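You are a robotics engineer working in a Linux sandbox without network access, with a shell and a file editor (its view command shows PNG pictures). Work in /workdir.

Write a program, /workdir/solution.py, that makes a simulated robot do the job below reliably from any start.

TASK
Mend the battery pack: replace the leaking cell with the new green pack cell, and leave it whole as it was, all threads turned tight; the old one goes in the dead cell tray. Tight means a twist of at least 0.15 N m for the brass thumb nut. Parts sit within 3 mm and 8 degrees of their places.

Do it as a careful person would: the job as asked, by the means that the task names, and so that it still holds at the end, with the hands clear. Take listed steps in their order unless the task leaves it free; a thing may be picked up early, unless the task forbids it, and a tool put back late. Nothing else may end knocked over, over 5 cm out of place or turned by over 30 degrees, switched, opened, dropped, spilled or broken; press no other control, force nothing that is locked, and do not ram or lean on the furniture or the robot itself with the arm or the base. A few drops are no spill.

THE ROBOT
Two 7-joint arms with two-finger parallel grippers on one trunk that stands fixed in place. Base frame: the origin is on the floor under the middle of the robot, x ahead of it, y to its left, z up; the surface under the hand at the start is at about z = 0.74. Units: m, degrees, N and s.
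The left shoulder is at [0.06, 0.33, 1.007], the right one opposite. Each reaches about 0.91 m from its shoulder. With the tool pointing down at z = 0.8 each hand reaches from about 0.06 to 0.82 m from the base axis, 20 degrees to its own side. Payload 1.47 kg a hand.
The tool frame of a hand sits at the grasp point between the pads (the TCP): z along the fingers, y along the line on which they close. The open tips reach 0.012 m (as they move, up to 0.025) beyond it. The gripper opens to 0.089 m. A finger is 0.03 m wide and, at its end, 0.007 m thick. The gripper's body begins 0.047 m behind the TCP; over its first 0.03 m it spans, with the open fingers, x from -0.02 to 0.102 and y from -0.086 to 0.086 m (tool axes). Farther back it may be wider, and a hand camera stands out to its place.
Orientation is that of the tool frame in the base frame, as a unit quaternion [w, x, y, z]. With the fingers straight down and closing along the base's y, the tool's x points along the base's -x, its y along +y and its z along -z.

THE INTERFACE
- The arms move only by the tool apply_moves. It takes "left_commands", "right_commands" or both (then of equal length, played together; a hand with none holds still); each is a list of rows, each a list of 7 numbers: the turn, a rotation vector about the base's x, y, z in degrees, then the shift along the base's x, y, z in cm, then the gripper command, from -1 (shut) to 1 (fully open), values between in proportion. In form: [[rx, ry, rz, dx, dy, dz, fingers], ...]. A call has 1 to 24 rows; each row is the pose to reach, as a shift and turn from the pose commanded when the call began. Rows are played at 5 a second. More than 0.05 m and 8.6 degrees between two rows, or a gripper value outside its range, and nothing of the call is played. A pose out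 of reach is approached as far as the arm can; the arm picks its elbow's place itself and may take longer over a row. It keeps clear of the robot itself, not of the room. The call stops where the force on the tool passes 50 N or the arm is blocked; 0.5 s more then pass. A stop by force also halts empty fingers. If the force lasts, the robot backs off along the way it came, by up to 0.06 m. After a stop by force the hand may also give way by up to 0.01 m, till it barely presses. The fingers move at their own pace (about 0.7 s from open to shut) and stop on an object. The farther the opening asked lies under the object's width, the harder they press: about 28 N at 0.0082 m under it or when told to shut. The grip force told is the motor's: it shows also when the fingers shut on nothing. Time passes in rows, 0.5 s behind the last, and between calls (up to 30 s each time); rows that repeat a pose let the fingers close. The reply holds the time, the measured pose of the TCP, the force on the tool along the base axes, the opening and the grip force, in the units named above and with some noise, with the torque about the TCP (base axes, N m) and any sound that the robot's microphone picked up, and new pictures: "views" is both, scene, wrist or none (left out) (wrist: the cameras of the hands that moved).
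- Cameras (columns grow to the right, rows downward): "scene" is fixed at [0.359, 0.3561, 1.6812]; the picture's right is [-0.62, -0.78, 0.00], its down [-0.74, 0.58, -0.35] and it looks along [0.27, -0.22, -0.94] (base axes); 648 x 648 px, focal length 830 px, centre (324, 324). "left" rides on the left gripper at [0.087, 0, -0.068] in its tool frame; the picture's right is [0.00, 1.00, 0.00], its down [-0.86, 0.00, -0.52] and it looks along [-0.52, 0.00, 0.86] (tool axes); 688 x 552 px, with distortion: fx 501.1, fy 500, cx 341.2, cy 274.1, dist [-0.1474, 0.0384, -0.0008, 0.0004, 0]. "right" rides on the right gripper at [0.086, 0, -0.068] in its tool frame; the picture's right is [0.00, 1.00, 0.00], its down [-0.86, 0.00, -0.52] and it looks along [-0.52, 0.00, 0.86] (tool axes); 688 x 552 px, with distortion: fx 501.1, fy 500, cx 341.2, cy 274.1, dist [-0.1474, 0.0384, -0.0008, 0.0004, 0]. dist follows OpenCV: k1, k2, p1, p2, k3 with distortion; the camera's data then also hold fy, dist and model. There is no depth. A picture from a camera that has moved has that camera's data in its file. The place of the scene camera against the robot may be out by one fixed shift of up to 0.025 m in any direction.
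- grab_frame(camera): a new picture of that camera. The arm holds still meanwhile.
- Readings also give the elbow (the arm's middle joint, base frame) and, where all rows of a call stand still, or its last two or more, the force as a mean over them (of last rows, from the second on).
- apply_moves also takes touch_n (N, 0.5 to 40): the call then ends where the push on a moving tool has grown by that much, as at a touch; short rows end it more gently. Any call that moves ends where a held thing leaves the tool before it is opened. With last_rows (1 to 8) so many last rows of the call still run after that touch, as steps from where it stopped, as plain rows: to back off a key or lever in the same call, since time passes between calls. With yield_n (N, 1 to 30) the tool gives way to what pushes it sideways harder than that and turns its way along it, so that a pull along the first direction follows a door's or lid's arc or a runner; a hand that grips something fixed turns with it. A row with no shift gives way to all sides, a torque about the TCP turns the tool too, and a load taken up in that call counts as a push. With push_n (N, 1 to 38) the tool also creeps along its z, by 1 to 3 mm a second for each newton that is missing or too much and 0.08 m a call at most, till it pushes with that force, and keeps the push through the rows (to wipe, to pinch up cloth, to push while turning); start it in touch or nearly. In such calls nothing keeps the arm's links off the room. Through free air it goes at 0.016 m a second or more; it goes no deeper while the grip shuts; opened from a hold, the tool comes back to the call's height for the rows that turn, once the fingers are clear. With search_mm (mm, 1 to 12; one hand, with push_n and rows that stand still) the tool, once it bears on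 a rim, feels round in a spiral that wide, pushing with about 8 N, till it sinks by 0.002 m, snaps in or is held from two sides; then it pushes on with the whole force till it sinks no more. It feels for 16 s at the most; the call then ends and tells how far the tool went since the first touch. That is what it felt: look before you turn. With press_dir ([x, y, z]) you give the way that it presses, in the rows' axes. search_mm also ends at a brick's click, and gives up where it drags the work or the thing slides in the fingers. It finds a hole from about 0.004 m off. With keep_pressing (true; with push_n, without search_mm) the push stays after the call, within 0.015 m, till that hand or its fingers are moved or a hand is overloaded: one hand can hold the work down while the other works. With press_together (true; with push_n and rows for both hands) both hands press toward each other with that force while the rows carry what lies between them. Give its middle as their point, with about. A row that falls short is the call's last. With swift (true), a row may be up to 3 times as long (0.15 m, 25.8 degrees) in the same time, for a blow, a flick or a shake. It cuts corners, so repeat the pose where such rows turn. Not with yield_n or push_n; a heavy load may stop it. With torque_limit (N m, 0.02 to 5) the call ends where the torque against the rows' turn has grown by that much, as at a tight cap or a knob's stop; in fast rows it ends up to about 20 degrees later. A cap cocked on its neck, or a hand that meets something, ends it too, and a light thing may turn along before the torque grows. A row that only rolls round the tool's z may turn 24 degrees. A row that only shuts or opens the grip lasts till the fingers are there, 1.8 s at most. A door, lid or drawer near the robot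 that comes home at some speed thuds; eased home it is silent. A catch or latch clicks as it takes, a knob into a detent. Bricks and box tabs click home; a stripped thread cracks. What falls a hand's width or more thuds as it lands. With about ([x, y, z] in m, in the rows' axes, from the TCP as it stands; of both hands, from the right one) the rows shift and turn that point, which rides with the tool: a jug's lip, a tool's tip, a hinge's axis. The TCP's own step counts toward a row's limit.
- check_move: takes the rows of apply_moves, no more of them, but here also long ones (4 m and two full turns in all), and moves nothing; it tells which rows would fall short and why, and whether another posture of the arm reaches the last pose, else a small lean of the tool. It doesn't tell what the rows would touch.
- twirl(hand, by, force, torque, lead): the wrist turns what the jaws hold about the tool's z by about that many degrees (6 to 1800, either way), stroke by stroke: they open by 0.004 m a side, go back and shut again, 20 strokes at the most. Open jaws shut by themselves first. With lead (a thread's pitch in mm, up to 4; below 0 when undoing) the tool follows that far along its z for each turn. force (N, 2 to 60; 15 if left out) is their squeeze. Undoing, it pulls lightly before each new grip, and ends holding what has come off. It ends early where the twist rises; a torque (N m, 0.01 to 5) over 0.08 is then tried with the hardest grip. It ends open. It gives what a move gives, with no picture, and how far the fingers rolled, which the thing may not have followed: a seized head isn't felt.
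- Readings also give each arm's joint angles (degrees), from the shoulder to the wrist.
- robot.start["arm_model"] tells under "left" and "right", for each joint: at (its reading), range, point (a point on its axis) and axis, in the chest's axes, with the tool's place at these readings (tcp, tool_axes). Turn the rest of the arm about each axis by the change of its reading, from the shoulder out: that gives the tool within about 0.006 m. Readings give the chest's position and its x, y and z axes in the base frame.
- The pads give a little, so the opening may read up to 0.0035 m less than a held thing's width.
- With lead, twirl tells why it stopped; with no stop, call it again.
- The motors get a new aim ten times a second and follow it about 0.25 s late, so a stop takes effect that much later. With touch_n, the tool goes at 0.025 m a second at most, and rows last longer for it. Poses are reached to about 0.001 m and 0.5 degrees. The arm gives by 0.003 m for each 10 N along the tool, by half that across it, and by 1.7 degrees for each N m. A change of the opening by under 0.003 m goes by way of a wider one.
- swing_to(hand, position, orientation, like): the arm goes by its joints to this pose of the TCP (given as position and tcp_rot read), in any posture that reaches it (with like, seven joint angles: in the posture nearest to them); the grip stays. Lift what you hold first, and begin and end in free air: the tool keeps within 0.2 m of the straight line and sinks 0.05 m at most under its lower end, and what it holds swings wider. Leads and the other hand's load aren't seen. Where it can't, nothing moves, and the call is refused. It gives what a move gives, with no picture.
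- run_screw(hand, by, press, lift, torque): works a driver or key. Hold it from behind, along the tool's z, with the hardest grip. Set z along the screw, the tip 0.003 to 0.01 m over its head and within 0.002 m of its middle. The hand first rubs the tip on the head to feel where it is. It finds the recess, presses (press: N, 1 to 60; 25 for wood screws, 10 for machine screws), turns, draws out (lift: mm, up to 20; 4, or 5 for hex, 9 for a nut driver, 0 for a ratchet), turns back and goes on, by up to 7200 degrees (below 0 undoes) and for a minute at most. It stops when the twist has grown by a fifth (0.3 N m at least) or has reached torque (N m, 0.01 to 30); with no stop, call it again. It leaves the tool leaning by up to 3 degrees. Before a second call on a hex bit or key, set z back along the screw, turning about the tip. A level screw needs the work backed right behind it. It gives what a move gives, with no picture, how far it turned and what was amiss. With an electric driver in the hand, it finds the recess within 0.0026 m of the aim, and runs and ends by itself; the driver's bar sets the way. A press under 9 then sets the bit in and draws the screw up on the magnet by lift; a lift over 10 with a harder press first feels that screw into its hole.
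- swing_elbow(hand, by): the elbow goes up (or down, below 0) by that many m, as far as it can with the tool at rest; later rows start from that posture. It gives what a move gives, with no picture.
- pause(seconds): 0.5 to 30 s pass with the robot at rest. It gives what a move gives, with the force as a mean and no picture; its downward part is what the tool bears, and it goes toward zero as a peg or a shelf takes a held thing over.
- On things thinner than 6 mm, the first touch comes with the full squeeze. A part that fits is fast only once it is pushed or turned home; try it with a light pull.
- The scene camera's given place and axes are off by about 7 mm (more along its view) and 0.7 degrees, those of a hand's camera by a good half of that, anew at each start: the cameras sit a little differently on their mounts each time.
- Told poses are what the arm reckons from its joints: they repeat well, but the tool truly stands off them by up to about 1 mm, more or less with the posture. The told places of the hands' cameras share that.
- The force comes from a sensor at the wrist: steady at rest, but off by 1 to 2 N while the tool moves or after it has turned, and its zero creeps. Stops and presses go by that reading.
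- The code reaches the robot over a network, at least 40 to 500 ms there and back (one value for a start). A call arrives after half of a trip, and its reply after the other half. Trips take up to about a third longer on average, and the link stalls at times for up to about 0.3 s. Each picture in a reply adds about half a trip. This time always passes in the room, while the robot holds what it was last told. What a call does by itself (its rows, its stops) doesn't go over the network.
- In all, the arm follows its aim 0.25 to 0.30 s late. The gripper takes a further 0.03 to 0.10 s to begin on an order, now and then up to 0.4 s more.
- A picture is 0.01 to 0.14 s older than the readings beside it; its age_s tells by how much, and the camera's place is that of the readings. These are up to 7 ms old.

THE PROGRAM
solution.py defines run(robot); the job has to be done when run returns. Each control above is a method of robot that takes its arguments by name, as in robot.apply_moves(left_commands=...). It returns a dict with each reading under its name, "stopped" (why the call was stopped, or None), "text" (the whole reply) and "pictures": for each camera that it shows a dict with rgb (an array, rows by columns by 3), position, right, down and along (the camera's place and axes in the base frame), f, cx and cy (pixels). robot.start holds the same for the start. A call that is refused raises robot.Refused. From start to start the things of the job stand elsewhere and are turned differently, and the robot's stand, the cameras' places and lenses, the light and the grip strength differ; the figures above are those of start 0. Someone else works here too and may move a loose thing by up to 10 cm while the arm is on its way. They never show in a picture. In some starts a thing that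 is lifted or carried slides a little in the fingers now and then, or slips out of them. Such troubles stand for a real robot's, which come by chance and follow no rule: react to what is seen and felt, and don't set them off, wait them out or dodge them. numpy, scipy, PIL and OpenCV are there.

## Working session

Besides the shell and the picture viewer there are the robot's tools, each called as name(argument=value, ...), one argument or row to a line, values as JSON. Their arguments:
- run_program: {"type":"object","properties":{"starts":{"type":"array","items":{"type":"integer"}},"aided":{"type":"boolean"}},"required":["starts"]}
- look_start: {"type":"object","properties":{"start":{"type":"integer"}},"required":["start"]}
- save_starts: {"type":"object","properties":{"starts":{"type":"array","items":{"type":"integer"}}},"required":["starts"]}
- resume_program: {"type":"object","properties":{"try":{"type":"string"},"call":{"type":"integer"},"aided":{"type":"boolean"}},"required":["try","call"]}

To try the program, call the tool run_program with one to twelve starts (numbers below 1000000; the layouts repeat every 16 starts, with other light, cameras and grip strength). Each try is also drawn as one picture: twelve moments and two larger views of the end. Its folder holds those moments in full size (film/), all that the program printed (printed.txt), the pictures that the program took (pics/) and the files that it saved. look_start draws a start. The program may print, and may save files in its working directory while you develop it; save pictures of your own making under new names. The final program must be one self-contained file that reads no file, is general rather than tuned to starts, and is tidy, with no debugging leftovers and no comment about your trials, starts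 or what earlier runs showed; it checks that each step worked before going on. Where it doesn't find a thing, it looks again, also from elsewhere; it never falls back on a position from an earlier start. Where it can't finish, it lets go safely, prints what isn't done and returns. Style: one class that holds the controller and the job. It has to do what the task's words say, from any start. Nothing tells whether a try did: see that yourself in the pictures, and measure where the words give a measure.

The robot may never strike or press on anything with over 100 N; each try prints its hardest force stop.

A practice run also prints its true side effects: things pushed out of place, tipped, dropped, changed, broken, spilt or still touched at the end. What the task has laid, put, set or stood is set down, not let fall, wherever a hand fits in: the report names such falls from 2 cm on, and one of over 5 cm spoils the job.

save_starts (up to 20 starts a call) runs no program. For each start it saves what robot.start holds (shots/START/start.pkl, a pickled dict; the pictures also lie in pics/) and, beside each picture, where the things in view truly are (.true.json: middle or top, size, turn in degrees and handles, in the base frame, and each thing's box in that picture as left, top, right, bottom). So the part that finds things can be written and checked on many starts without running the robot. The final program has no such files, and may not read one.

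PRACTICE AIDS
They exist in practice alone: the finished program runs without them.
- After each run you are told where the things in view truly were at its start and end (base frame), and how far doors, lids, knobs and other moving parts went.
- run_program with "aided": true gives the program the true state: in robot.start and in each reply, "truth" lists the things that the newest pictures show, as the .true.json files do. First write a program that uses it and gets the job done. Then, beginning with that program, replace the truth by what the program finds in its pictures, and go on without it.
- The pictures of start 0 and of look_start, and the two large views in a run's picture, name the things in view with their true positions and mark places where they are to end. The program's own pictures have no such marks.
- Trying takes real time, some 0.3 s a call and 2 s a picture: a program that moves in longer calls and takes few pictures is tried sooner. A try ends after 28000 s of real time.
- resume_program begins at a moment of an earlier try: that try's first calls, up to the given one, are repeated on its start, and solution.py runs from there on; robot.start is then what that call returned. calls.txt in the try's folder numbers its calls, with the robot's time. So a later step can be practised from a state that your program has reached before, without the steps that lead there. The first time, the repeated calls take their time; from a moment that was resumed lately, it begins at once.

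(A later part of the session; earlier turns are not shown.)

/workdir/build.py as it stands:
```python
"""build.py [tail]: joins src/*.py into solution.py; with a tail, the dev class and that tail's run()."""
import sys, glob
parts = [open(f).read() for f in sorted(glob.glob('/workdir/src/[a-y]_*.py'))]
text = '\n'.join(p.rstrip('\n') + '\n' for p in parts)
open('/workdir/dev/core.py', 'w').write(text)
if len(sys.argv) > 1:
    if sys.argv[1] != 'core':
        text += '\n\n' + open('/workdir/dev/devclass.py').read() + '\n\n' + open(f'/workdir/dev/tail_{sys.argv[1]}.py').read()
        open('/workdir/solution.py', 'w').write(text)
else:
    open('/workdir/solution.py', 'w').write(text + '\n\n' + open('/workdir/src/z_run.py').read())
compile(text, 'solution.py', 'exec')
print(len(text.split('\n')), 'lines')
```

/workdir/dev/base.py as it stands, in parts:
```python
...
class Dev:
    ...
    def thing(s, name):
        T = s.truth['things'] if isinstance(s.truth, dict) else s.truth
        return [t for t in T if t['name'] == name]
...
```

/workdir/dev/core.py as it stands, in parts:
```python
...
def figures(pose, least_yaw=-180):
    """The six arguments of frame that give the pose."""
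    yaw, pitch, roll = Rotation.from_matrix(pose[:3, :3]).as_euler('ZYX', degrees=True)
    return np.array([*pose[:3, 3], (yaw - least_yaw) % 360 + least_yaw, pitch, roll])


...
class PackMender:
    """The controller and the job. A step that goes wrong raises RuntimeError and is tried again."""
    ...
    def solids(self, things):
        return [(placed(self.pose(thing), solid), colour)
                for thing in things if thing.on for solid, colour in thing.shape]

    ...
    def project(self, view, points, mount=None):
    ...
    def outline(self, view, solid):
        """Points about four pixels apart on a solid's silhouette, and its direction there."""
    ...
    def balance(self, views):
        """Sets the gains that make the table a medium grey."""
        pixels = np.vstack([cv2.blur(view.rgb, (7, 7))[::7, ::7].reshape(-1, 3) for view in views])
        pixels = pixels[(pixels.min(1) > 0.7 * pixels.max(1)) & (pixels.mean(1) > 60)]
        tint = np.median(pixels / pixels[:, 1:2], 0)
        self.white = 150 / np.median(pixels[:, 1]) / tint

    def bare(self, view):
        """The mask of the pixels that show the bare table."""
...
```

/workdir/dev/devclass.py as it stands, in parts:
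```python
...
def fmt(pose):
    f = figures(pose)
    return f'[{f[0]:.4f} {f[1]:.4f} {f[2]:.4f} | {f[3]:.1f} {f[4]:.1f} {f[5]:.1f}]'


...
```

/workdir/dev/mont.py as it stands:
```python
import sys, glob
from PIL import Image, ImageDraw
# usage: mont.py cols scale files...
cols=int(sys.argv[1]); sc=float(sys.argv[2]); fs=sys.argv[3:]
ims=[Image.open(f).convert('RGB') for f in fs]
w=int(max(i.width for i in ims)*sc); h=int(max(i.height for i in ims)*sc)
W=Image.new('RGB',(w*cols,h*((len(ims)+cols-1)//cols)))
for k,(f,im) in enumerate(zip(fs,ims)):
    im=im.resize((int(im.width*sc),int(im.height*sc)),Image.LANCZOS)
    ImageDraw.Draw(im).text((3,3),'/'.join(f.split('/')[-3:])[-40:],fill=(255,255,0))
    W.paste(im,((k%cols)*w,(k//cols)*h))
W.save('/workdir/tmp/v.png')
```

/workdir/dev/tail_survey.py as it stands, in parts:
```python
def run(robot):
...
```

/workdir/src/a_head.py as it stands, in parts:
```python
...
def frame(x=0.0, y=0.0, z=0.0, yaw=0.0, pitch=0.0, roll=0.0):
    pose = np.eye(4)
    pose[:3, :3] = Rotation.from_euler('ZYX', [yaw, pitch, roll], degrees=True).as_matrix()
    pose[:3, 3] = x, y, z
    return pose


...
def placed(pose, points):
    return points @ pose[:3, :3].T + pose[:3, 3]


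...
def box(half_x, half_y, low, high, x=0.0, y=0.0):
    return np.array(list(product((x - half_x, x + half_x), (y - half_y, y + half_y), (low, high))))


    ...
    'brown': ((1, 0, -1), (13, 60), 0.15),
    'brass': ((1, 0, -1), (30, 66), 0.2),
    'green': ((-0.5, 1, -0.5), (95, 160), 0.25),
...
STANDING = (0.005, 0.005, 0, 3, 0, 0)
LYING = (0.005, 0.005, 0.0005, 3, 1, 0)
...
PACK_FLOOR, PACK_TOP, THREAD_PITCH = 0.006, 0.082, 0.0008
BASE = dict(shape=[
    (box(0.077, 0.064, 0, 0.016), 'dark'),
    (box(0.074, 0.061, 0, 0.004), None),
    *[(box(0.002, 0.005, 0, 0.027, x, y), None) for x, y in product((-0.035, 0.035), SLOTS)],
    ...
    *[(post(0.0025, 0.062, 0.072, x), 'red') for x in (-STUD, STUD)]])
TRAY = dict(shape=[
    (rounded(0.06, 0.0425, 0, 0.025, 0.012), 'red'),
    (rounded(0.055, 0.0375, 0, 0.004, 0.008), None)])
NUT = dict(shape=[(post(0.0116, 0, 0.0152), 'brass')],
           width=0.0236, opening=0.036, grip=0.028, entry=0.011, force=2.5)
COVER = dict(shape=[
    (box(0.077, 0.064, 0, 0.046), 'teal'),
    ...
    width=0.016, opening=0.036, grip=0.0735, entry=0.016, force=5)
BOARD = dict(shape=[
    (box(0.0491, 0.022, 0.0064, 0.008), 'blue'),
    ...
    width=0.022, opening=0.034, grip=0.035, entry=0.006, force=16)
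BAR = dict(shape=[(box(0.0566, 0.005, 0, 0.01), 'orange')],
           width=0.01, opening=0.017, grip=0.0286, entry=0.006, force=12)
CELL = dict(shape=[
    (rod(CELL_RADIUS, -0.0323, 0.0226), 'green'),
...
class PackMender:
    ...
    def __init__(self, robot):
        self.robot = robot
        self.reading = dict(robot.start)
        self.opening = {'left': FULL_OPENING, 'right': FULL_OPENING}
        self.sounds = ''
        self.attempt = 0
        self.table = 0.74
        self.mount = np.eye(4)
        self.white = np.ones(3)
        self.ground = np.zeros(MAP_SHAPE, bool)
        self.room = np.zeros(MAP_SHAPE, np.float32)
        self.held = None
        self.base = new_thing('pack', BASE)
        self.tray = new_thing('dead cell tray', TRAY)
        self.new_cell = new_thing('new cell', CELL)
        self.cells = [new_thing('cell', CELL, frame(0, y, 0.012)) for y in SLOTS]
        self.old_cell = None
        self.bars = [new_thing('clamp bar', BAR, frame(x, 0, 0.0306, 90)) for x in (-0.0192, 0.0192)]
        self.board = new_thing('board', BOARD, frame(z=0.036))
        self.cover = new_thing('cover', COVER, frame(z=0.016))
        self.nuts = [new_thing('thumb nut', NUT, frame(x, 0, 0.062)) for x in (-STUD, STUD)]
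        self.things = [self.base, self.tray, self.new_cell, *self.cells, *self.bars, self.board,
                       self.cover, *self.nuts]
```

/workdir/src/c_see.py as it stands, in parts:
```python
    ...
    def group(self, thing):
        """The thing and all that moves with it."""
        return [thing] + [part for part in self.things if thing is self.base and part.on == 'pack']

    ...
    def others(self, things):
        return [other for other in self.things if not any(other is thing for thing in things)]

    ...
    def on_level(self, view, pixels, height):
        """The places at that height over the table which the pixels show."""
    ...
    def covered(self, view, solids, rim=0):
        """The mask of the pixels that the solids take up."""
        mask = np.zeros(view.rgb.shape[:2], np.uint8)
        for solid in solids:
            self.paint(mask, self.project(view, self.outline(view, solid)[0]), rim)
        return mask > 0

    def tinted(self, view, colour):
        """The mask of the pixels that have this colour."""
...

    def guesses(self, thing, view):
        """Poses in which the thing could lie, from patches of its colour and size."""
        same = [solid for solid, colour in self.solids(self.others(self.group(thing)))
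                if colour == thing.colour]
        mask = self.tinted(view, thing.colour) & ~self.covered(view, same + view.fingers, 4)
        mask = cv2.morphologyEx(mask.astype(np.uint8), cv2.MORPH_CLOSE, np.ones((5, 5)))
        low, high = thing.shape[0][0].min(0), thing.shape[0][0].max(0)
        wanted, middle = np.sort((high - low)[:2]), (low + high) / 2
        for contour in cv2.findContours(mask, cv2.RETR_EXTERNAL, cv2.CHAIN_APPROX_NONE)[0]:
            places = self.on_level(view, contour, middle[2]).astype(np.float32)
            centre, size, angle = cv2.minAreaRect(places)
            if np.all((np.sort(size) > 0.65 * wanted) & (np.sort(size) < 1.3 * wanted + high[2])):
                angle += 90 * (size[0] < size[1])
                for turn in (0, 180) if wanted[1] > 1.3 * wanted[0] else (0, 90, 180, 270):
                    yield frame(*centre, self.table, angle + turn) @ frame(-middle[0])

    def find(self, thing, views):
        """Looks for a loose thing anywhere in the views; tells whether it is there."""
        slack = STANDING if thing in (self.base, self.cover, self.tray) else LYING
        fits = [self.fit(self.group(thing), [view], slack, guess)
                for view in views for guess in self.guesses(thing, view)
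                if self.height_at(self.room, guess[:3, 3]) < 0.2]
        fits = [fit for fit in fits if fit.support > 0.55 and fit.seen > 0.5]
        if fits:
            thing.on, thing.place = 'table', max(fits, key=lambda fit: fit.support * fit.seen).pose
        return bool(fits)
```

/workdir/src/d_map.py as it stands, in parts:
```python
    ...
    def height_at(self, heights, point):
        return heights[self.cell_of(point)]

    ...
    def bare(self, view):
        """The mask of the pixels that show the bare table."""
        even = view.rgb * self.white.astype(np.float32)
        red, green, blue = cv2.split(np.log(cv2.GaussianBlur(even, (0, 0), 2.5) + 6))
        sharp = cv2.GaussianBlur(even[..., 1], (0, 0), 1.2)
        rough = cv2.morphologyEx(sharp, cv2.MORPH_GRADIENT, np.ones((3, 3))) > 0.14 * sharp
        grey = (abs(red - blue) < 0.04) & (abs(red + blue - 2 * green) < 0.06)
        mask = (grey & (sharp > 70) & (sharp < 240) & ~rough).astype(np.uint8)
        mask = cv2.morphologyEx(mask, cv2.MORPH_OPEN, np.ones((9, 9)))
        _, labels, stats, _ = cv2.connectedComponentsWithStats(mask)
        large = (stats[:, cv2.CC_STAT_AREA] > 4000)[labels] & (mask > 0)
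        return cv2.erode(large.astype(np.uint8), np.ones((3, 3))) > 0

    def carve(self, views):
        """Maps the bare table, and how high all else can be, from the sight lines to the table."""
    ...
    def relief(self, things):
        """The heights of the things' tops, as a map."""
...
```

View /workdir/runs/021_start3/film.png

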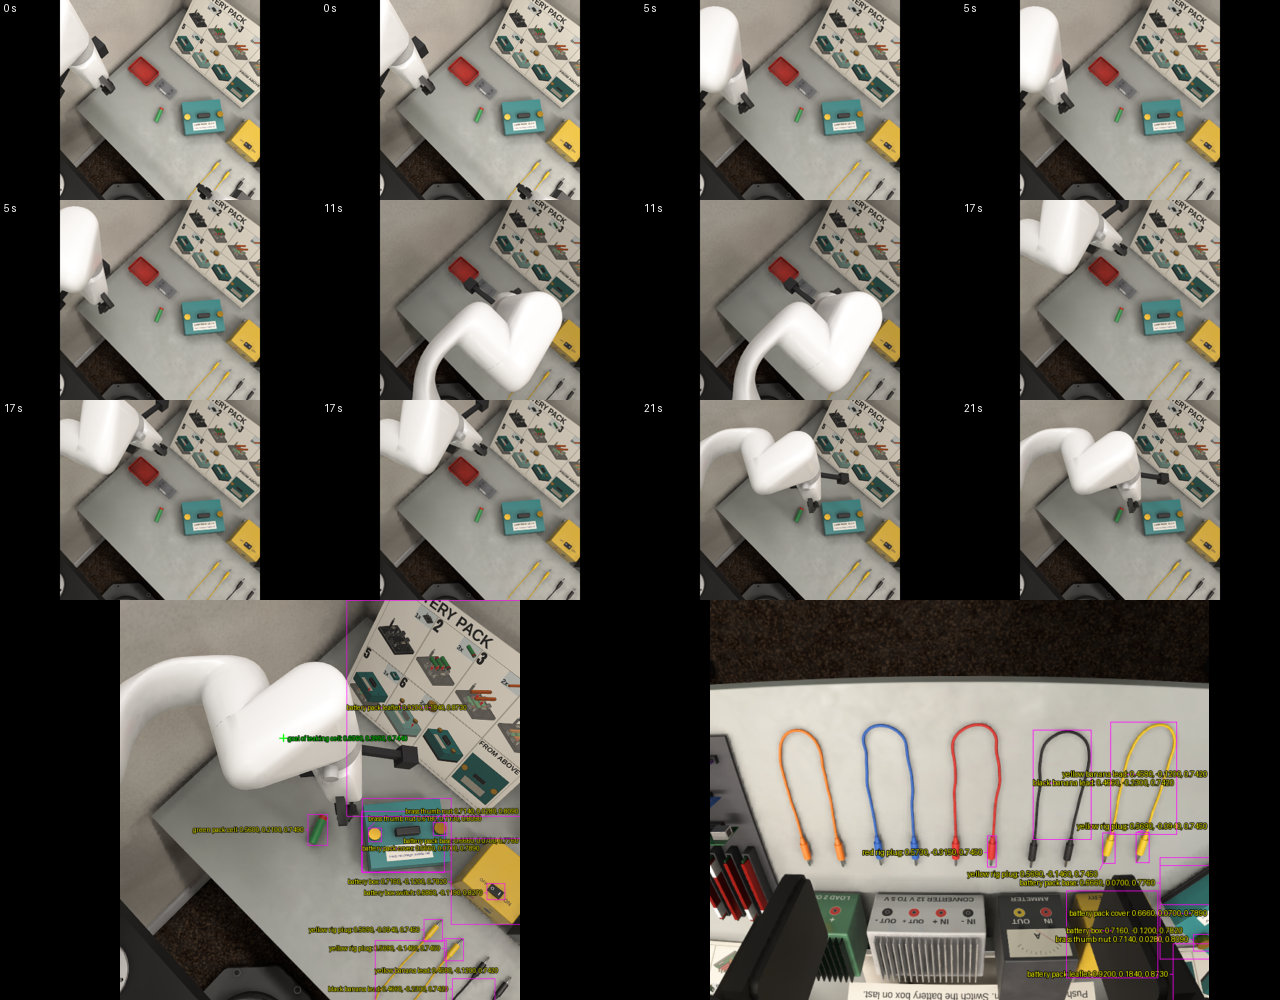

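```bash
cd /workdir; cat > dev/off.py <<'E'
import sys, glob, pickle, zlib, os, subprocess
subprocess.run([sys.executable, '/workdir/build.py', 'core'], stdout=subprocess.DEVNULL)
sys.path.insert(0, '/workdir/dev')
from core import *
np.set_printoptions(precision=4, suppress=True, linewidth=170)
def fmt(pose):
    f = figures(pose)
    return f'[{f[0]:.4f} {f[1]:.4f} {f[2]:.4f} | {f[3]:.1f} {f[4]:.1f} {f[5]:.1f}]'
def load(folder, n):
    v = SimpleNamespace(**pickle.load(open(f'{folder}/v/{n:03d}.pkl', 'rb')))
    v.rgb = cv2.imread(f'{folder}/v/{n:03d}.png')[..., ::-1].astype(np.float32); v.mixes = {}
    return v
def mender(start=0, view=None):
    s = pickle.load(open(f'/workdir/shots/{start % 16}/start.pkl', 'rb'))
    m = PackMender(SimpleNamespace(start=s))
    if view is not None:
        vars(m).update(pickle.loads(zlib.decompress(view.state)))
        m.hand = lambda side='left': view.hand
    return m
def draw(m, view, things=None, colour=(255, 0, 255)):
    im = np.clip(view.rgb * m.white, 0, 255).astype(np.uint8).copy()
    for solid, c in m.solids(m.things if things is None else things):
        if c:
            for p in m.project(view, m.outline(view, solid)[0]):
                x, y = np.round(p).astype(int)
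                if 0 <= x < im.shape[1] and 0 <= y < im.shape[0]: im[y, x] = colour
    return im
def sheet(ims, cols, scale=1.0, name='v'):
    ims = [cv2.resize(i if i.ndim == 3 else np.dstack([i] * 3), None, fx=scale, fy=scale, interpolation=cv2.INTER_AREA) for i in ims]
    h, w = max(i.shape[0] for i in ims), max(i.shape[1] for i in ims)
    W = np.zeros((h * -(-len(ims) // cols), w * cols, 3), np.uint8)
    for k, i in enumerate(ims):
        W[k // cols * h:k // cols * h + i.shape[0], k % cols * w:k % cols * w + i.shape[1]] = i
    cv2.imwrite(f'/workdir/tmp/{name}.png', W[..., ::-1])
def mapimg(m, heights=None, label=''):
    h = m.room if heights is None else heights
    im = cv2.applyColorMap(np.clip(h / 0.25 * 255, 0, 255).astype(np.uint8), cv2.COLORMAP_TURBO)[..., ::-1].copy()
    im[m.ground & (h == 0)] = 200
    im[h >= 1] = 0
    im = im[::-1, ::-1].copy()
    cv2.putText(im, str(label), (5, 20), 0, 0.7, (255, 255, 255), 2)
    return im
E
cat > tmp/t1.py <<'E'
import sys; sys.path.insert(0,'/workdir/dev')
from off import *
ims=[]
for s in map(int,sys.argv[1:]):
    f=f'/workdir/runs/021_start{s}'
    m=mender(s); views=[load(f,n) for n in range(1,7)]
    m.balance(views); print(s,m.white)
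    for v in views:
        im=np.clip(v.rgb*m.white,0,255).astype(np.uint8); b=m.bare(v)
        im[b]=im[b]*np.array([1,0.75,1]); ims.append(im)
sheet(ims,6,0.45)
E
python tmp/t1.py 0 1 3 5 6 10
```

```text
0 [1.0461 1.0201 1.0201]
1 [0.998  1.027  1.0995]
3 [0.9197 0.9212 0.9752]
5 [0.8946 0.8796 0.8516]
6 [1.0193 1.0025 0.9912]
10 [0.8932 0.8697 0.9043]
```

View /workdir/tmp/v.png

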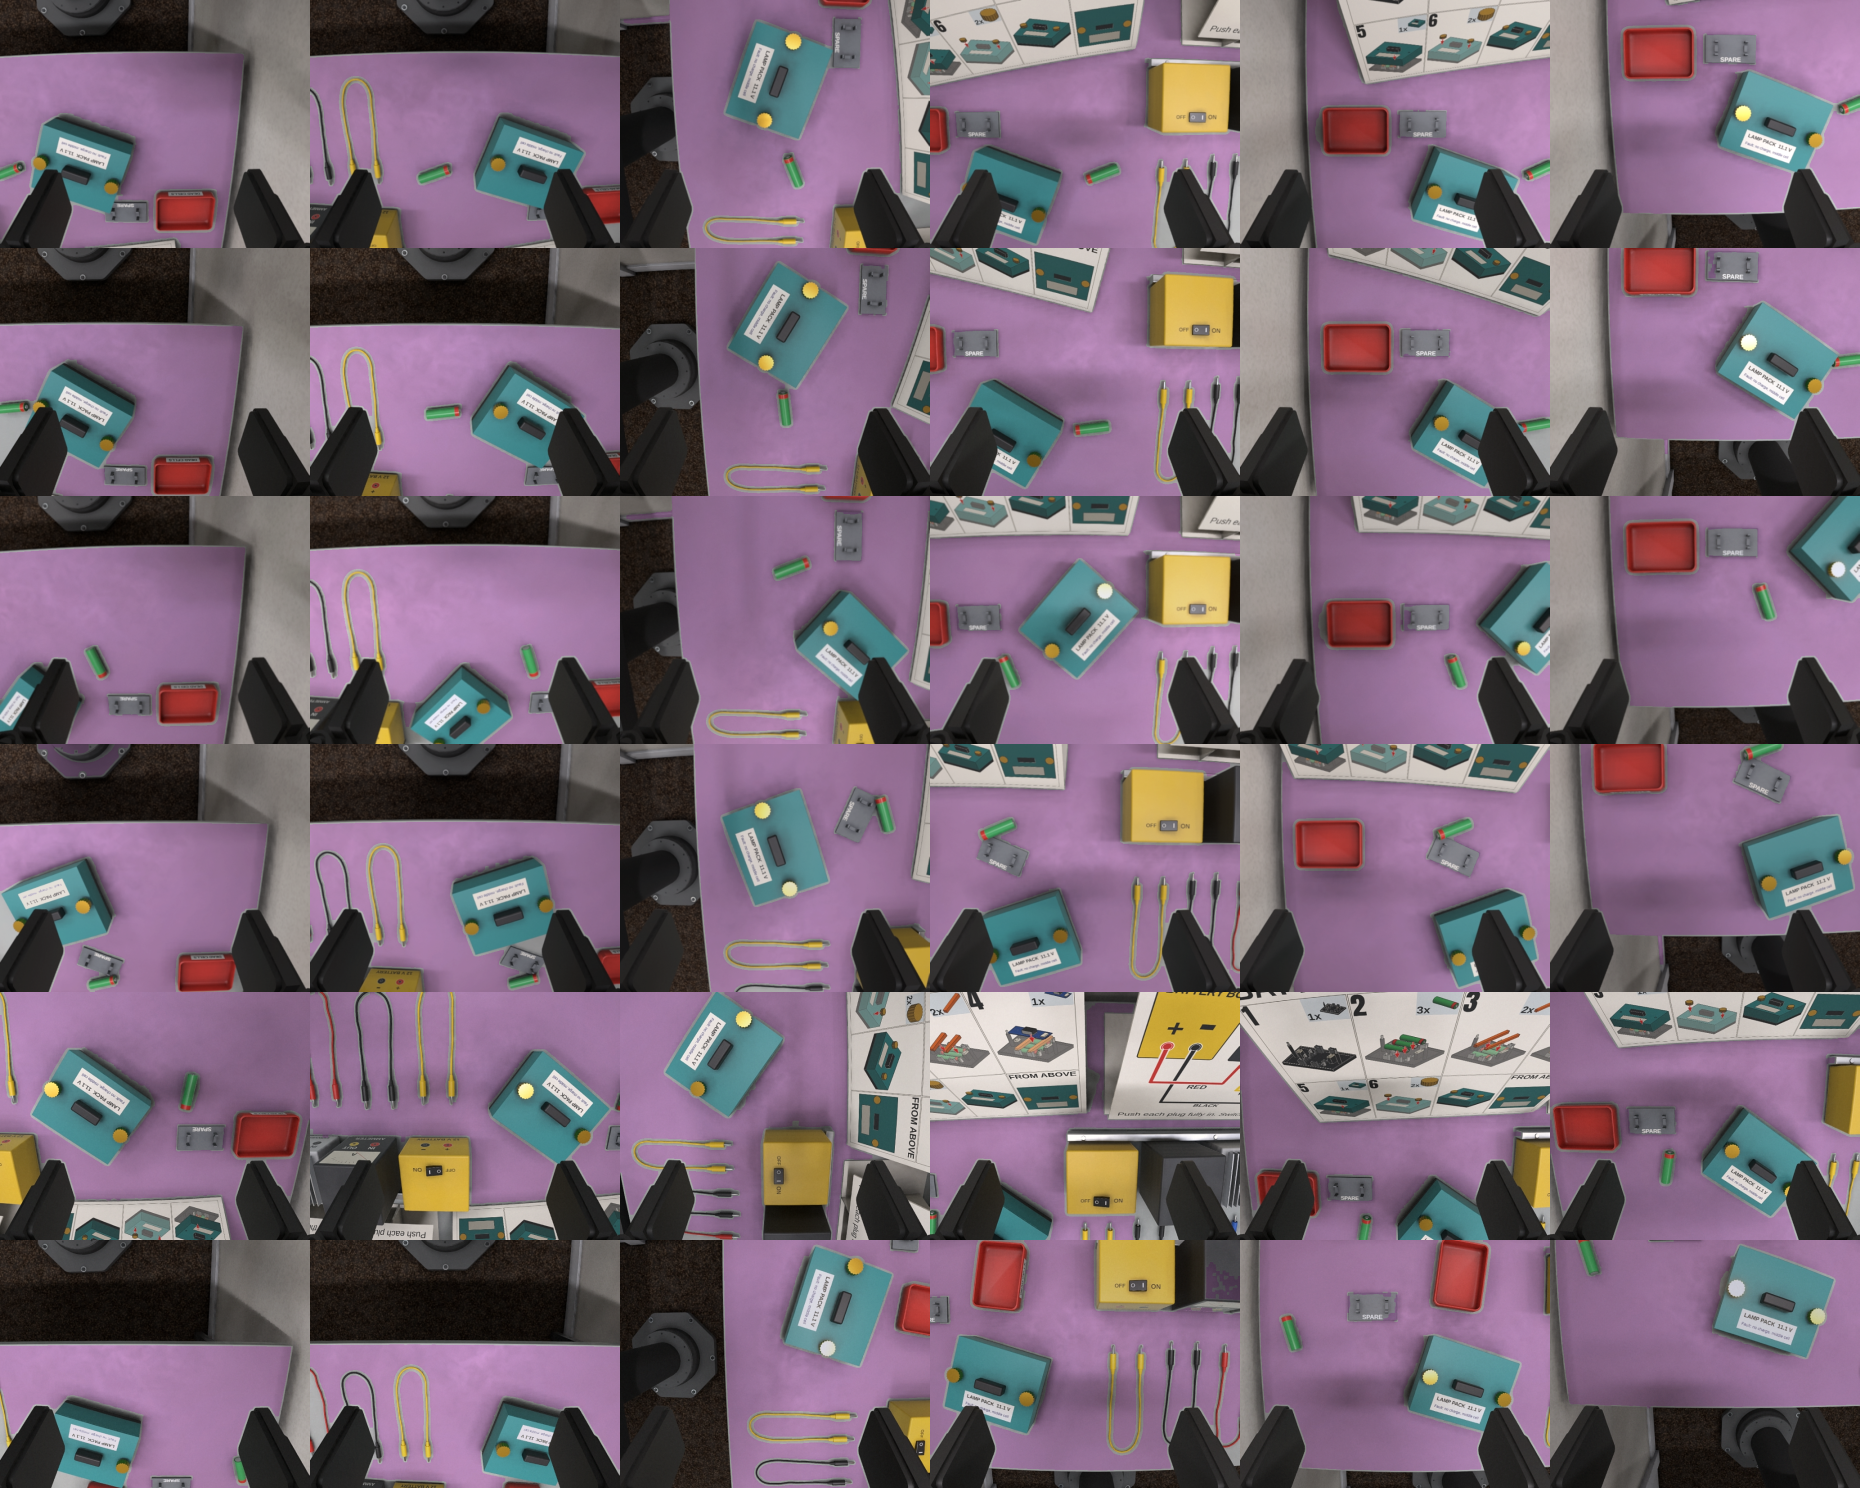

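```bash
cd /workdir; python - <<'E'
import re
p='src/d_map.py'; s=open(p).read()
s=s.replace("> 4000)[labels]","> 12000)[labels]")
open(p,'w').write(s)
p='src/a_head.py'; s=open(p).read()
s=s.replace("'brass': ((1, 0, -1), (30, 66), 0.2)","'brass': ((1, 0, -0.7), (30, 66), 0.2)")
s=s.replace("(box(0.074, 0.061, 0, 0.004), None)","(box(0.074, 0.061, 0, 0), None)")
open(p,'w').write(s)
p='src/c_see.py'; s=open(p).read()
s=s[:s.index("    def guesses(")]+'''    def guesses(self, thing, view):
        """Poses in which the thing could lie, from patches of its colour and size."""
        shell = self.cover if thing is self.base and self.cover.on == 'pack' else thing
        same = [solid for solid, colour in self.solids(self.others(self.group(thing)))
                if colour == shell.colour]
        mask = self.tinted(view, shell.colour) & ~self.covered(view, same + view.fingers, 4)
        mask = cv2.morphologyEx(mask.astype(np.uint8), cv2.MORPH_CLOSE, np.ones((5, 5)))
        body = shell.shape[0][0] if shell is thing else placed(shell.place, shell.shape[0][0])
        size, middle = np.ptp(body, axis=0), (body.min(0) + body.max(0)) / 2
        wanted = np.sort(size[:2])
        for contour in cv2.findContours(mask, cv2.RETR_EXTERNAL, cv2.CHAIN_APPROX_NONE)[0]:
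            places = self.on_level(view, contour, middle[2]).astype(np.float32)
            centre, sides, angle = cv2.minAreaRect(places)
            if np.all((np.sort(sides) > 0.65 * wanted) & (np.sort(sides) < 1.3 * wanted + size[2])):
                angle += 90 * (sides[0] < sides[1])
                for turn in (0, 180) if wanted[1] > 1.3 * wanted[0] else (0, 90, 180, 270):
                    yield frame(*centre, self.table, angle + turn) @ frame(-middle[0])

    def find(self, thing, views):
        """Looks for a loose thing anywhere in the views; tells whether it is there."""
        fits = [self.fit(self.group(thing), [view], thing.slack, guess)
                for view in views for guess in self.guesses(thing, view)
                if self.height_at(self.room, guess[:3, 3]) < 0.2]
        fits = [fit for fit in fits if fit.support > 0.55 and fit.seen > 0.5]
        if fits:
            thing.on, thing.place = 'table', max(fits, key=lambda fit: fit.support * fit.seen).pose
        return bool(fits)
'''
open(p,'w').write(s)
p='src/a_head.py'; s=open(p).read()
s=s.replace("BASE = dict(shape=[","BASE = dict(slack=STANDING, shape=[").replace("TRAY = dict(shape=[","TRAY = dict(slack=STANDING, shape=[").replace("COVER = dict(shape=[","COVER = dict(slack=STANDING, shape=[")
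s=s.replace("NUT = dict(shape=[","NUT = dict(slack=LYING, shape=[").replace("BOARD = dict(shape=[","BOARD = dict(slack=LYING, shape=[").replace("BAR = dict(shape=[","BAR = dict(slack=LYING, shape=[").replace("CELL = dict(shape=[","CELL = dict(slack=LYING, shape=[")
open(p,'w').write(s)
E
cat > tmp/t2.py <<'E'
import sys; sys.path.insert(0,'/workdir/dev')
from off import *
import time
ims=[]
for s in map(int,sys.argv[1:]):
    f=glob.glob(f'/workdir/runs/02[12]_start{s}')[-1]
    m=mender(s); views=[load(f,n) for n in range(1,7)]
    t0=time.time()
    m.balance(views); m.base.place=frame(); m.carve(views); t1=time.time()
    T={t['name']:t for v in views for t in v.truth if 'centre' in t}
    out=[]
    fit0=m.fit
    for th,nm in ((m.base,'battery pack base'),(m.tray,'dead cell tray'),(m.new_cell,'green pack cell')):
        log=[]
        def fit(*a,**k):
            r=fit0(*a,**k); log.append(f'{r.support:.2f}/{r.seen:.2f}'); return r
        m.fit=fit
        ok=m.find(th,views)
        if ok:
            g=figures(th.place); print(s,nm,((g[:2]-T[nm]['centre'][:2])*1000).round(1),round((g[3]-T[nm]['yaw']+180)%360-180,1),sorted(log)[::-1][:12])
        else: print(s,nm,'NOT FOUND',log)
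    t2=time.time()
    m.carve(views)
    ims.append(mapimg(m,np.maximum(m.room,m.relief(m.things)),s))
print(t1-t0,t2-t1)
sheet(ims,4,0.9)
E
python tmp/t2.py 0 1 2 3 4 5 6 7 8 9 10 11
```

```text
0 battery pack base NOT FOUND ['0.61/0.16', '0.41/0.22', '0.44/0.22', '0.34/0.23', '0.79/0.22', '0.12/0.29', '0.91/0.24', '0.21/0.24', '0.68/0.33', '0.14/0.33', '0.88/0.31', '0.19/0.30']
0 dead cell tray [-2.8  2.4] 179.8 ['1.00/1.00', '1.00/1.00', '1.00/1.00', '1.00/1.00', '0.73/1.00', '0.73/1.00']
0 green pack cell [ 6.1 -1. ] 180.0 ['0.94/0.39', '0.86/0.35', '0.82/0.83', '0.82/0.82', '0.79/0.83', '0.74/0.83', '0.68/0.59', '0.66/0.56', '0.63/0.83', '0.59/0.82']
1 battery pack base NOT FOUND ['0.71/0.23', '0.33/0.22', '0.80/0.26', '0.26/0.18', '0.64/0.33', '0.15/0.34', '0.90/0.32', '0.16/0.33']
1 dead cell tray [ 3.2 -0. ] 179.5 ['0.92/1.00', '0.92/1.00', '0.92/0.65', '0.91/0.65', '0.74/0.74', '0.74/0.74']
1 green pack cell [-0.2  0.1] 178.9 ['0.93/0.55', '0.92/0.45', '0.89/0.41', '0.88/0.41', '0.84/0.83', '0.82/0.82', '0.81/0.83', '0.72/0.66', '0.71/0.60', '0.70/0.84', '0.60/0.83', '0.58/0.82']
2 battery pack base NOT FOUND ['0.62/0.33', '0.26/0.32', '0.80/0.34', '0.26/0.31', '0.74/0.31', '0.27/0.29', '0.89/0.33', '0.20/0.29', '0.22/0.16', '0.13/0.22', '0.10/0.24', '0.14/0.22', '0.65/0.29', '0.15/0.30', '0.91/0.29', '0.18/0.29', '0.46/0.24', '0.11/0.27', '0.74/0.19', '0.11/0.24', '0.61/0.31', '0.24/0.35', '0.84/0.31', '0.25/0.33']
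2 dead cell tray [ 6.9 -1.1] 179.6 ['0.98/1.00', '0.98/1.00', '0.90/0.79', '0.90/0.79', '0.65/0.68', '0.65/0.68']
2 green pack cell [4.3 2.2] 179.8 ['0.97/0.87', '0.83/0.83', '0.79/0.83', '0.74/0.83', '0.72/0.83', '0.67/0.83', '0.61/0.86', '0.58/0.84']
3 battery pack base NOT FOUND []
3 dead cell tray [ 0.1 -4.1] -179.7 ['1.00/1.00', '1.00/1.00', '1.00/1.00', '1.00/1.00', '0.66/1.00', '0.66/1.00']
3 green pack cell [ 0.8 -2.2] -179.8 ['0.86/0.45', '0.79/0.83', '0.78/0.73', '0.72/0.84', '0.71/0.84', '0.71/0.82', '0.70/0.73', '0.69/0.66', '0.68/0.82', '0.68/0.81', '0.66/0.85', '0.54/0.56']
4 battery pack base NOT FOUND ['0.54/0.31', '0.25/0.31', '0.83/0.31', '0.15/0.31', '0.55/0.24', '0.42/0.24', '0.78/0.23', '0.36/0.28', '0.11/0.22', '0.36/0.23', '0.20/0.25', '0.13/0.23', '0.15/0.30', '0.11/0.22', '0.08/0.24', '0.12/0.22', '0.61/0.36', '0.23/0.35', '0.84/0.35', '0.23/0.35']
4 dead cell tray [ 0.7 -2.1] -179.5 ['0.69/0.73', '0.69/0.73', '0.60/1.00', '0.60/1.00', '0.15/0.59', '0.15/0.59']
4 green pack cell [ 0.3 -0.6] -179.6 ['0.81/0.85', '0.80/0.66', '0.75/0.84', '0.74/0.85', '0.74/0.83', '0.74/0.82', '0.71/0.82', '0.70/0.85', '0.67/0.84', '0.54/0.72']
5 battery pack base NOT FOUND ['0.70/0.31', '0.22/0.31', '0.93/0.31', '0.14/0.31', '0.80/0.27', '0.20/0.30', '0.97/0.30', '0.19/0.32', '0.61/0.36', '0.32/0.32', '0.77/0.34', '0.30/0.35']
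5 dead cell tray [1.2 3.2] 179.8 ['0.95/1.00', '0.95/1.00', '0.90/0.67', '0.90/0.67', '0.79/0.65', '0.79/0.65']
5 green pack cell [ 9.1 -1.8] 176.2 ['0.98/0.82', '0.87/0.84', '0.84/0.42', '0.83/0.83', '0.80/0.83', '0.72/0.82', '0.71/0.84', '0.67/0.85', '0.66/0.83', '0.65/0.79', '0.64/0.83', '0.61/0.56']
6 battery pack base NOT FOUND ['0.64/0.35', '0.19/0.32', '0.83/0.35', '0.10/0.32', '0.79/0.31', '0.10/0.33', '0.95/0.33', '0.10/0.34', '0.60/0.31', '0.23/0.32', '0.82/0.31', '0.15/0.31', '0.06/0.16', '0.06/0.12', '0.05/0.17', '0.04/0.18', '0.08/0.24', '0.07/0.26', '0.07/0.20', '0.06/0.24', '0.70/0.24', '0.20/0.30', '0.85/0.27', '0.22/0.28']
6 dead cell tray NOT FOUND ['0.49/0.76', '0.49/0.76', '0.37/0.78', '0.37/0.78']
6 green pack cell [-1.5 -3.8] 179.5 ['0.86/0.36', '0.80/0.82', '0.74/0.84', '0.70/0.59', '0.67/0.85', '0.59/0.82']
7 battery pack base NOT FOUND ['0.73/0.27', '0.33/0.25', '0.86/0.29', '0.28/0.29', '0.71/0.34', '0.25/0.35', '0.90/0.35', '0.26/0.35', '0.75/0.31', '0.21/0.31', '0.96/0.31', '0.22/0.30', '0.63/0.29', '0.27/0.27', '0.84/0.26', '0.30/0.25', '0.59/0.27', '0.30/0.22', '0.77/0.21', '0.30/0.22']
7 dead cell tray [-2.7  2.6] -179.6 ['0.87/1.00', '0.87/1.00', '0.62/0.71', '0.62/0.71', '0.61/0.65', '0.61/0.65']
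7 green pack cell [-2.   1.9] -179.9 ['0.93/0.83', '0.74/0.84', '0.71/0.84', '0.69/0.86', '0.66/0.82', '0.61/0.82']
8 battery pack base NOT FOUND ['0.08/0.25', '0.06/0.24', '0.07/0.22', '0.08/0.23', '0.23/0.29', '0.40/0.28', '0.28/0.30', '0.56/0.30', '0.40/0.31', '0.22/0.32', '0.62/0.31', '0.22/0.31', '0.55/0.27', '0.07/0.28', '0.77/0.25', '0.12/0.32', '0.28/0.32', '0.28/0.24', '0.41/0.27', '0.26/0.26', '0.45/0.33', '0.14/0.35', '0.52/0.33', '0.12/0.35']
8 dead cell tray [-4.2  6.7] -179.9 ['0.67/0.71', '0.67/0.71', '0.64/1.00', '0.64/1.00']
8 green pack cell [-2.8 -5.7] 179.4 ['0.84/0.84', '0.81/0.83', '0.77/0.85', '0.74/0.84', '0.73/0.87', '0.57/0.83']
9 battery pack base NOT FOUND ['0.54/0.23', '0.11/0.26', '0.67/0.24', '0.21/0.19', '0.35/0.31', '0.15/0.31', '0.50/0.31', '0.15/0.31', '0.28/0.24', '0.40/0.25', '0.28/0.29', '0.34/0.25', '0.24/0.30', '0.39/0.26', '0.38/0.23', '0.33/0.25', '0.34/0.34', '0.26/0.32', '0.56/0.33', '0.25/0.32']
9 dead cell tray [-0.8  2.4] -180.0 ['0.90/1.00', '0.90/1.00', '0.79/1.00', '0.79/1.00', '0.64/1.00', '0.64/1.00']
9 green pack cell [ 1.7 -3.2] 179.7 ['0.94/0.83', '0.83/0.85', '0.83/0.83', '0.82/0.86', '0.79/0.79', '0.75/0.85', '0.73/0.85', '0.60/0.85', '0.58/0.69', '0.55/0.85']
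10 battery pack base NOT FOUND ['0.29/0.26', '0.46/0.27', '0.33/0.23', '0.32/0.25', '0.54/0.31', '0.22/0.28', '0.74/0.26', '0.24/0.27']
10 dead cell tray [ 6.6 -7.3] 179.4 ['0.93/0.88', '0.93/0.88', '0.71/0.92', '0.71/0.92', '0.32/0.53', '0.32/0.53']
10 green pack cell [4.9 0.8] 180.0 ['0.82/0.85', '0.81/0.63', '0.73/0.84', '0.71/0.84', '0.70/0.42', '0.50/0.42']
11 battery pack base NOT FOUND ['0.78/0.19', '0.26/0.22', '0.95/0.16', '0.29/0.20', '0.80/0.33', '0.37/0.29', '0.92/0.35', '0.34/0.31', '0.75/0.31', '0.21/0.31', '0.97/0.31', '0.09/0.31', '0.84/0.26', '0.28/0.24', '0.93/0.30', '0.12/0.26', '0.74/0.33', '0.26/0.32', '0.94/0.33', '0.26/0.33']
11 dead cell tray [-0.5 -1.8] -179.6 ['1.00/0.92', '1.00/0.92', '0.95/1.00', '0.95/1.00', '0.67/0.72', '0.67/0.72']
11 green pack cell [ 1.4 -3.9] -179.8 ['0.98/0.57', '0.83/0.83', '0.76/0.54', '0.73/0.83', '0.72/0.82', '0.70/0.85', '0.69/0.85', '0.66/0.76', '0.63/0.83', '0.61/0.82', '0.58/0.74', '0.52/0.79']
0.4511911869049072 3.8510351181030273
```

View /workdir/tmp/v.png

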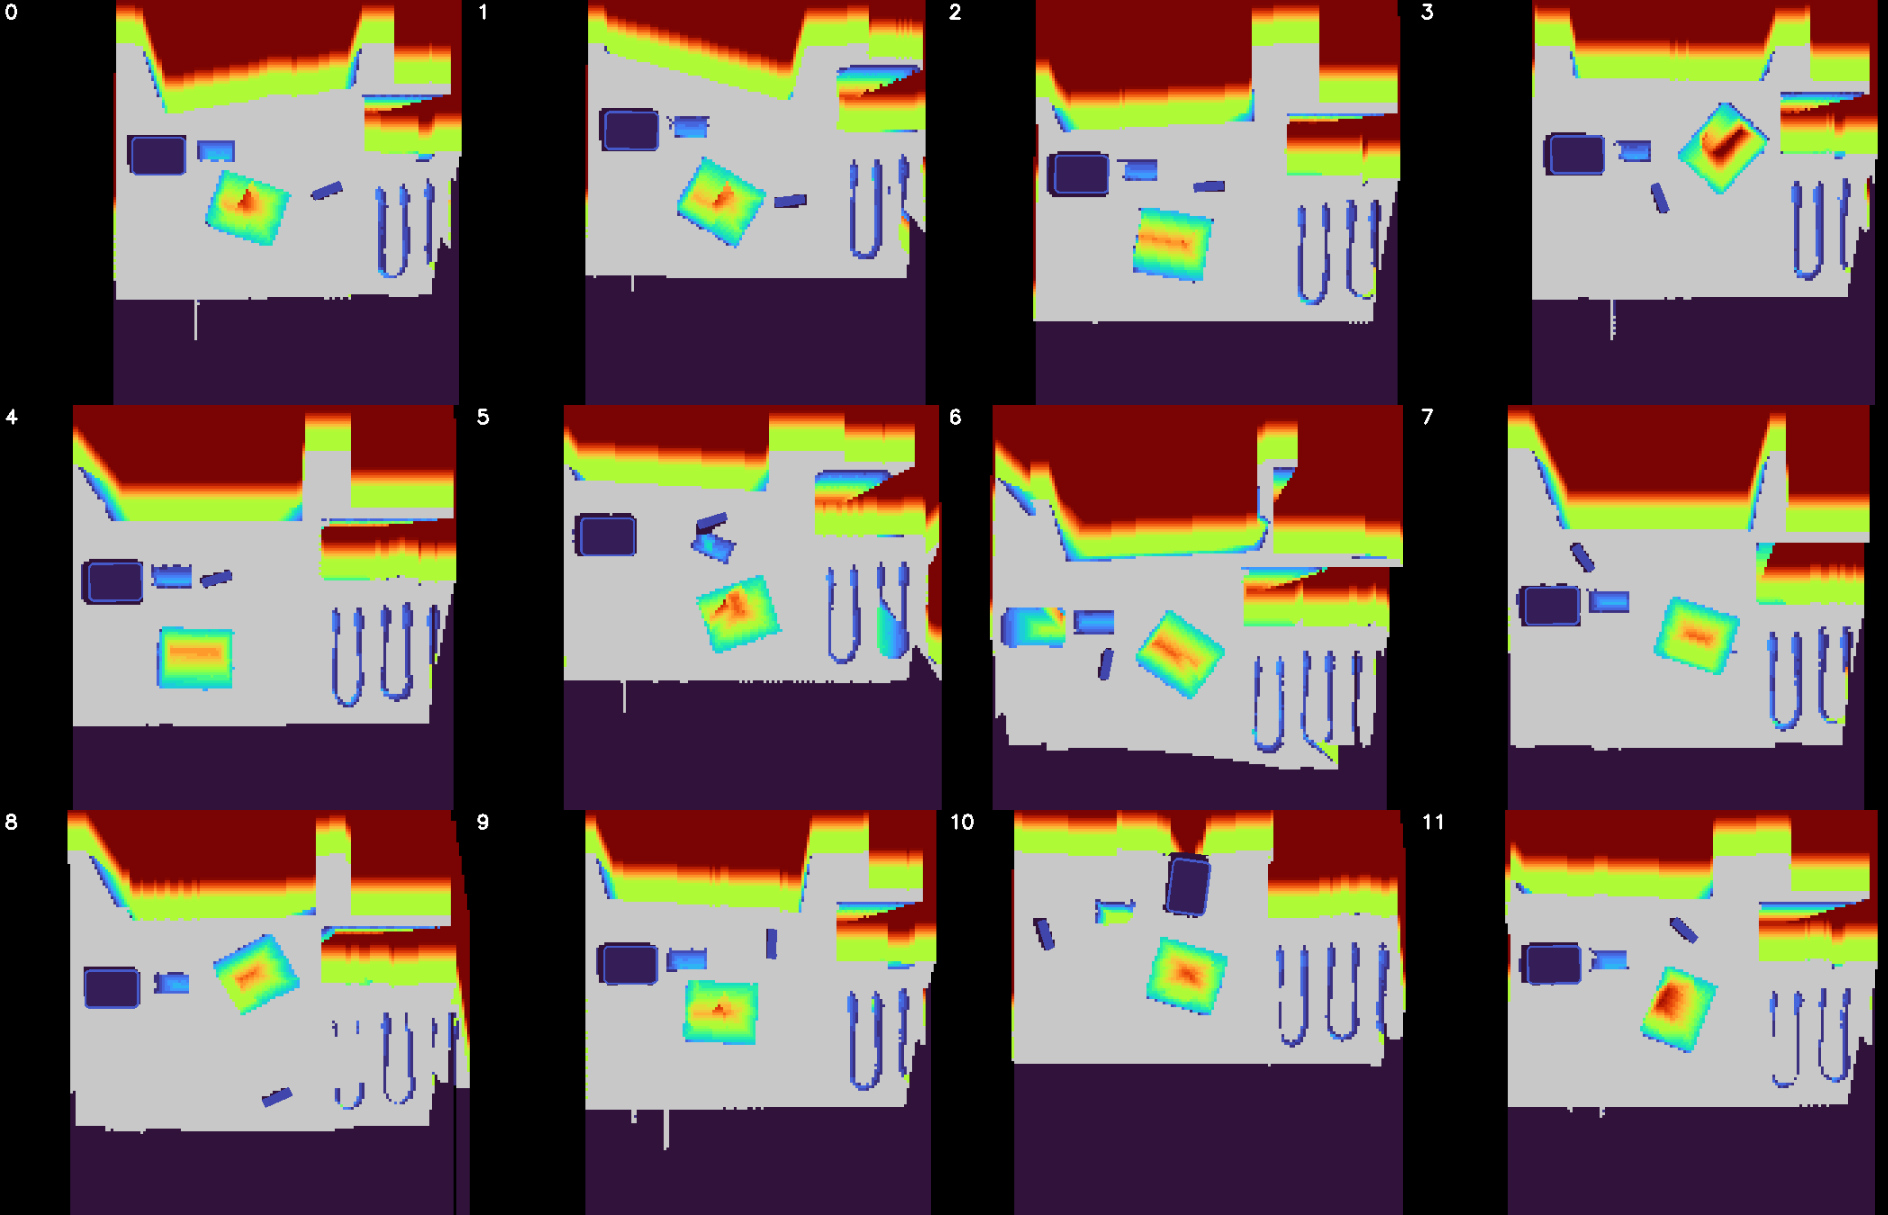

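```bash
cd /workdir; cut -c1-420 runs/020_start0/printed.txt; ls runs/012_start0 runs/011_start0 | tr '\n' ' '; python dev/mont.py 3 0.9 runs/007_start0/in0.png runs/011_start0/nc0.png runs/012_start0/ne0.png runs/016_start0/st0.png runs/017_start0/bar_e.png runs/018_start0/nut_t0.png
```

```text
0 854.6 -30.1 [0.5, 0.1, 0.0] [0.0, 0.01, -0.01] 0.0236 28.3 None (array([0.535, 0.196, 0.776]), -107.0) (array([0.554, 0.257, 0.809]), -45.0)
STOP the twist at the wrist rose to the torque asked for
time_s: 867.6 | left_force: [0.0, 0.1, -0.2] | left_mean force: [0.05, 0.07, -0.3] | left_torque: [0.0, -0.01, 0.0] | left_grip_width: 0.0364 | left_grip_force: 0.0 | stops so far: 1, the hardest at 50 N | fingers rolled: 17.0 | strokes: 2 | stopped: the twist at the wrist rose to the torque asked for
0.2 867.6 -52.8 [0.0, 0.1, -0.2] [0.0, -0.01, 0.0] 0.0364 0.0 None (array([0.535, 0.196, 0.776]), -107.0) (array([0.554, 0.257, 0.809]), -55.0)
STOP the twist at the wrist rose to the torque asked for
time_s: 883.6 | left_force: [-0.2, 0.3, 0.2] | left_mean force: [-0.19, 0.18, 0.13] | left_torque: [0.02, -0.11, -0.03] | left_grip_width: 0.036 | left_grip_force: 0.1 | stops so far: 1, the hardest at 50 N | fingers rolled: 51.0 | strokes: 2 | stopped: the twist at the wrist rose to the torque asked for
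0.3 883.6 -111.1 [-0.2, 0.3, 0.2] [0.02, -0.11, -0.03] 0.036 0.1 None (array([0.534, 0.196, 0.776]), -108.0) (array([0.554, 0.257, 0.809]), -67.0)
time_s: 892.4 | left_force: [-0.3, 0.4, 0.2] | left_mean force: [0.09, 1.07, -0.67] | left_torque: [0.0, -0.11, -0.04] | left_grip_width: 0.0352 | left_grip_force: 0.1 | stops so far: 1, the hardest at 50 N | fingers rolled: 120.0 | strokes: 2
0.45 892.4 128.7 [-0.3, 0.4, 0.2] [0.0, -0.11, -0.04] 0.0352 0.1 None (array([0.502, 0.293, 0.776]), 144.0) (array([0.553, 0.255, 0.809]), 179.0)
grip 901.1 -5.2 [0.6, 2.4, 0.7] [0.06, 0.02, 0.06] 0.024 28.1 None (array([0.502, 0.292, 0.776]), 143.0) (array([0.553, 0.253, 0.809]), 178.0)
roll 2 902.5 -7.2 [1.9, 2.4, 1.0] [-0.18, 0.06, 0.07] 0.024 28.0 None (array([0.504, 0.291, 0.777]), 141.0) (array([0.553, 0.251, 0.81 ]), 176.0)
roll 5 903.3 -9.1 [2.7, 0.2, 0.5] [-0.14, 0.06, 0.1] 0.024 27.8 None (array([0.504, 0.289, 0.777]), 140.0) (array([0.553, 0.248, 0.81 ]), 175.0)
roll 12 904.3 -9.9 [2.8, 1.1, 1.1] [-0.16, 0.0, 0.16] 0.024 28.2 None (array([0.504, 0.289, 0.777]), 139.0) (array([0.553, 0.247, 0.81 ]), 174.0)
runs/011_start0: bar1dn.pkl bar1dn.png bar1up.pkl bar1up.png bar2a.pkl bar2a.png bar2b.pkl bar2b.png bar2dn.pkl bar2dn.png bar2up.pkl bar2up.png calls.txt cell_a.pkl cell_a.png cell_b.pkl cell_b.png film film.png nc0.pkl nc0.png nc1.pkl nc1.png nc2.pkl nc2.png nc3.pkl nc3.png pics printed.txt solution.py  runs/012_start0: calls.txt cell_a.pkl cell_a.png cell_b.pkl cell_b.png cell_dn.pkl cell_dn.png cell_up.pkl cell_up.png film film.png ne0.pkl ne0.png ne1.pkl ne1.png ne2.pkl ne2.png ne3.pkl ne3.png pics printed.txt r0.pkl r0.png solution.py 
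```

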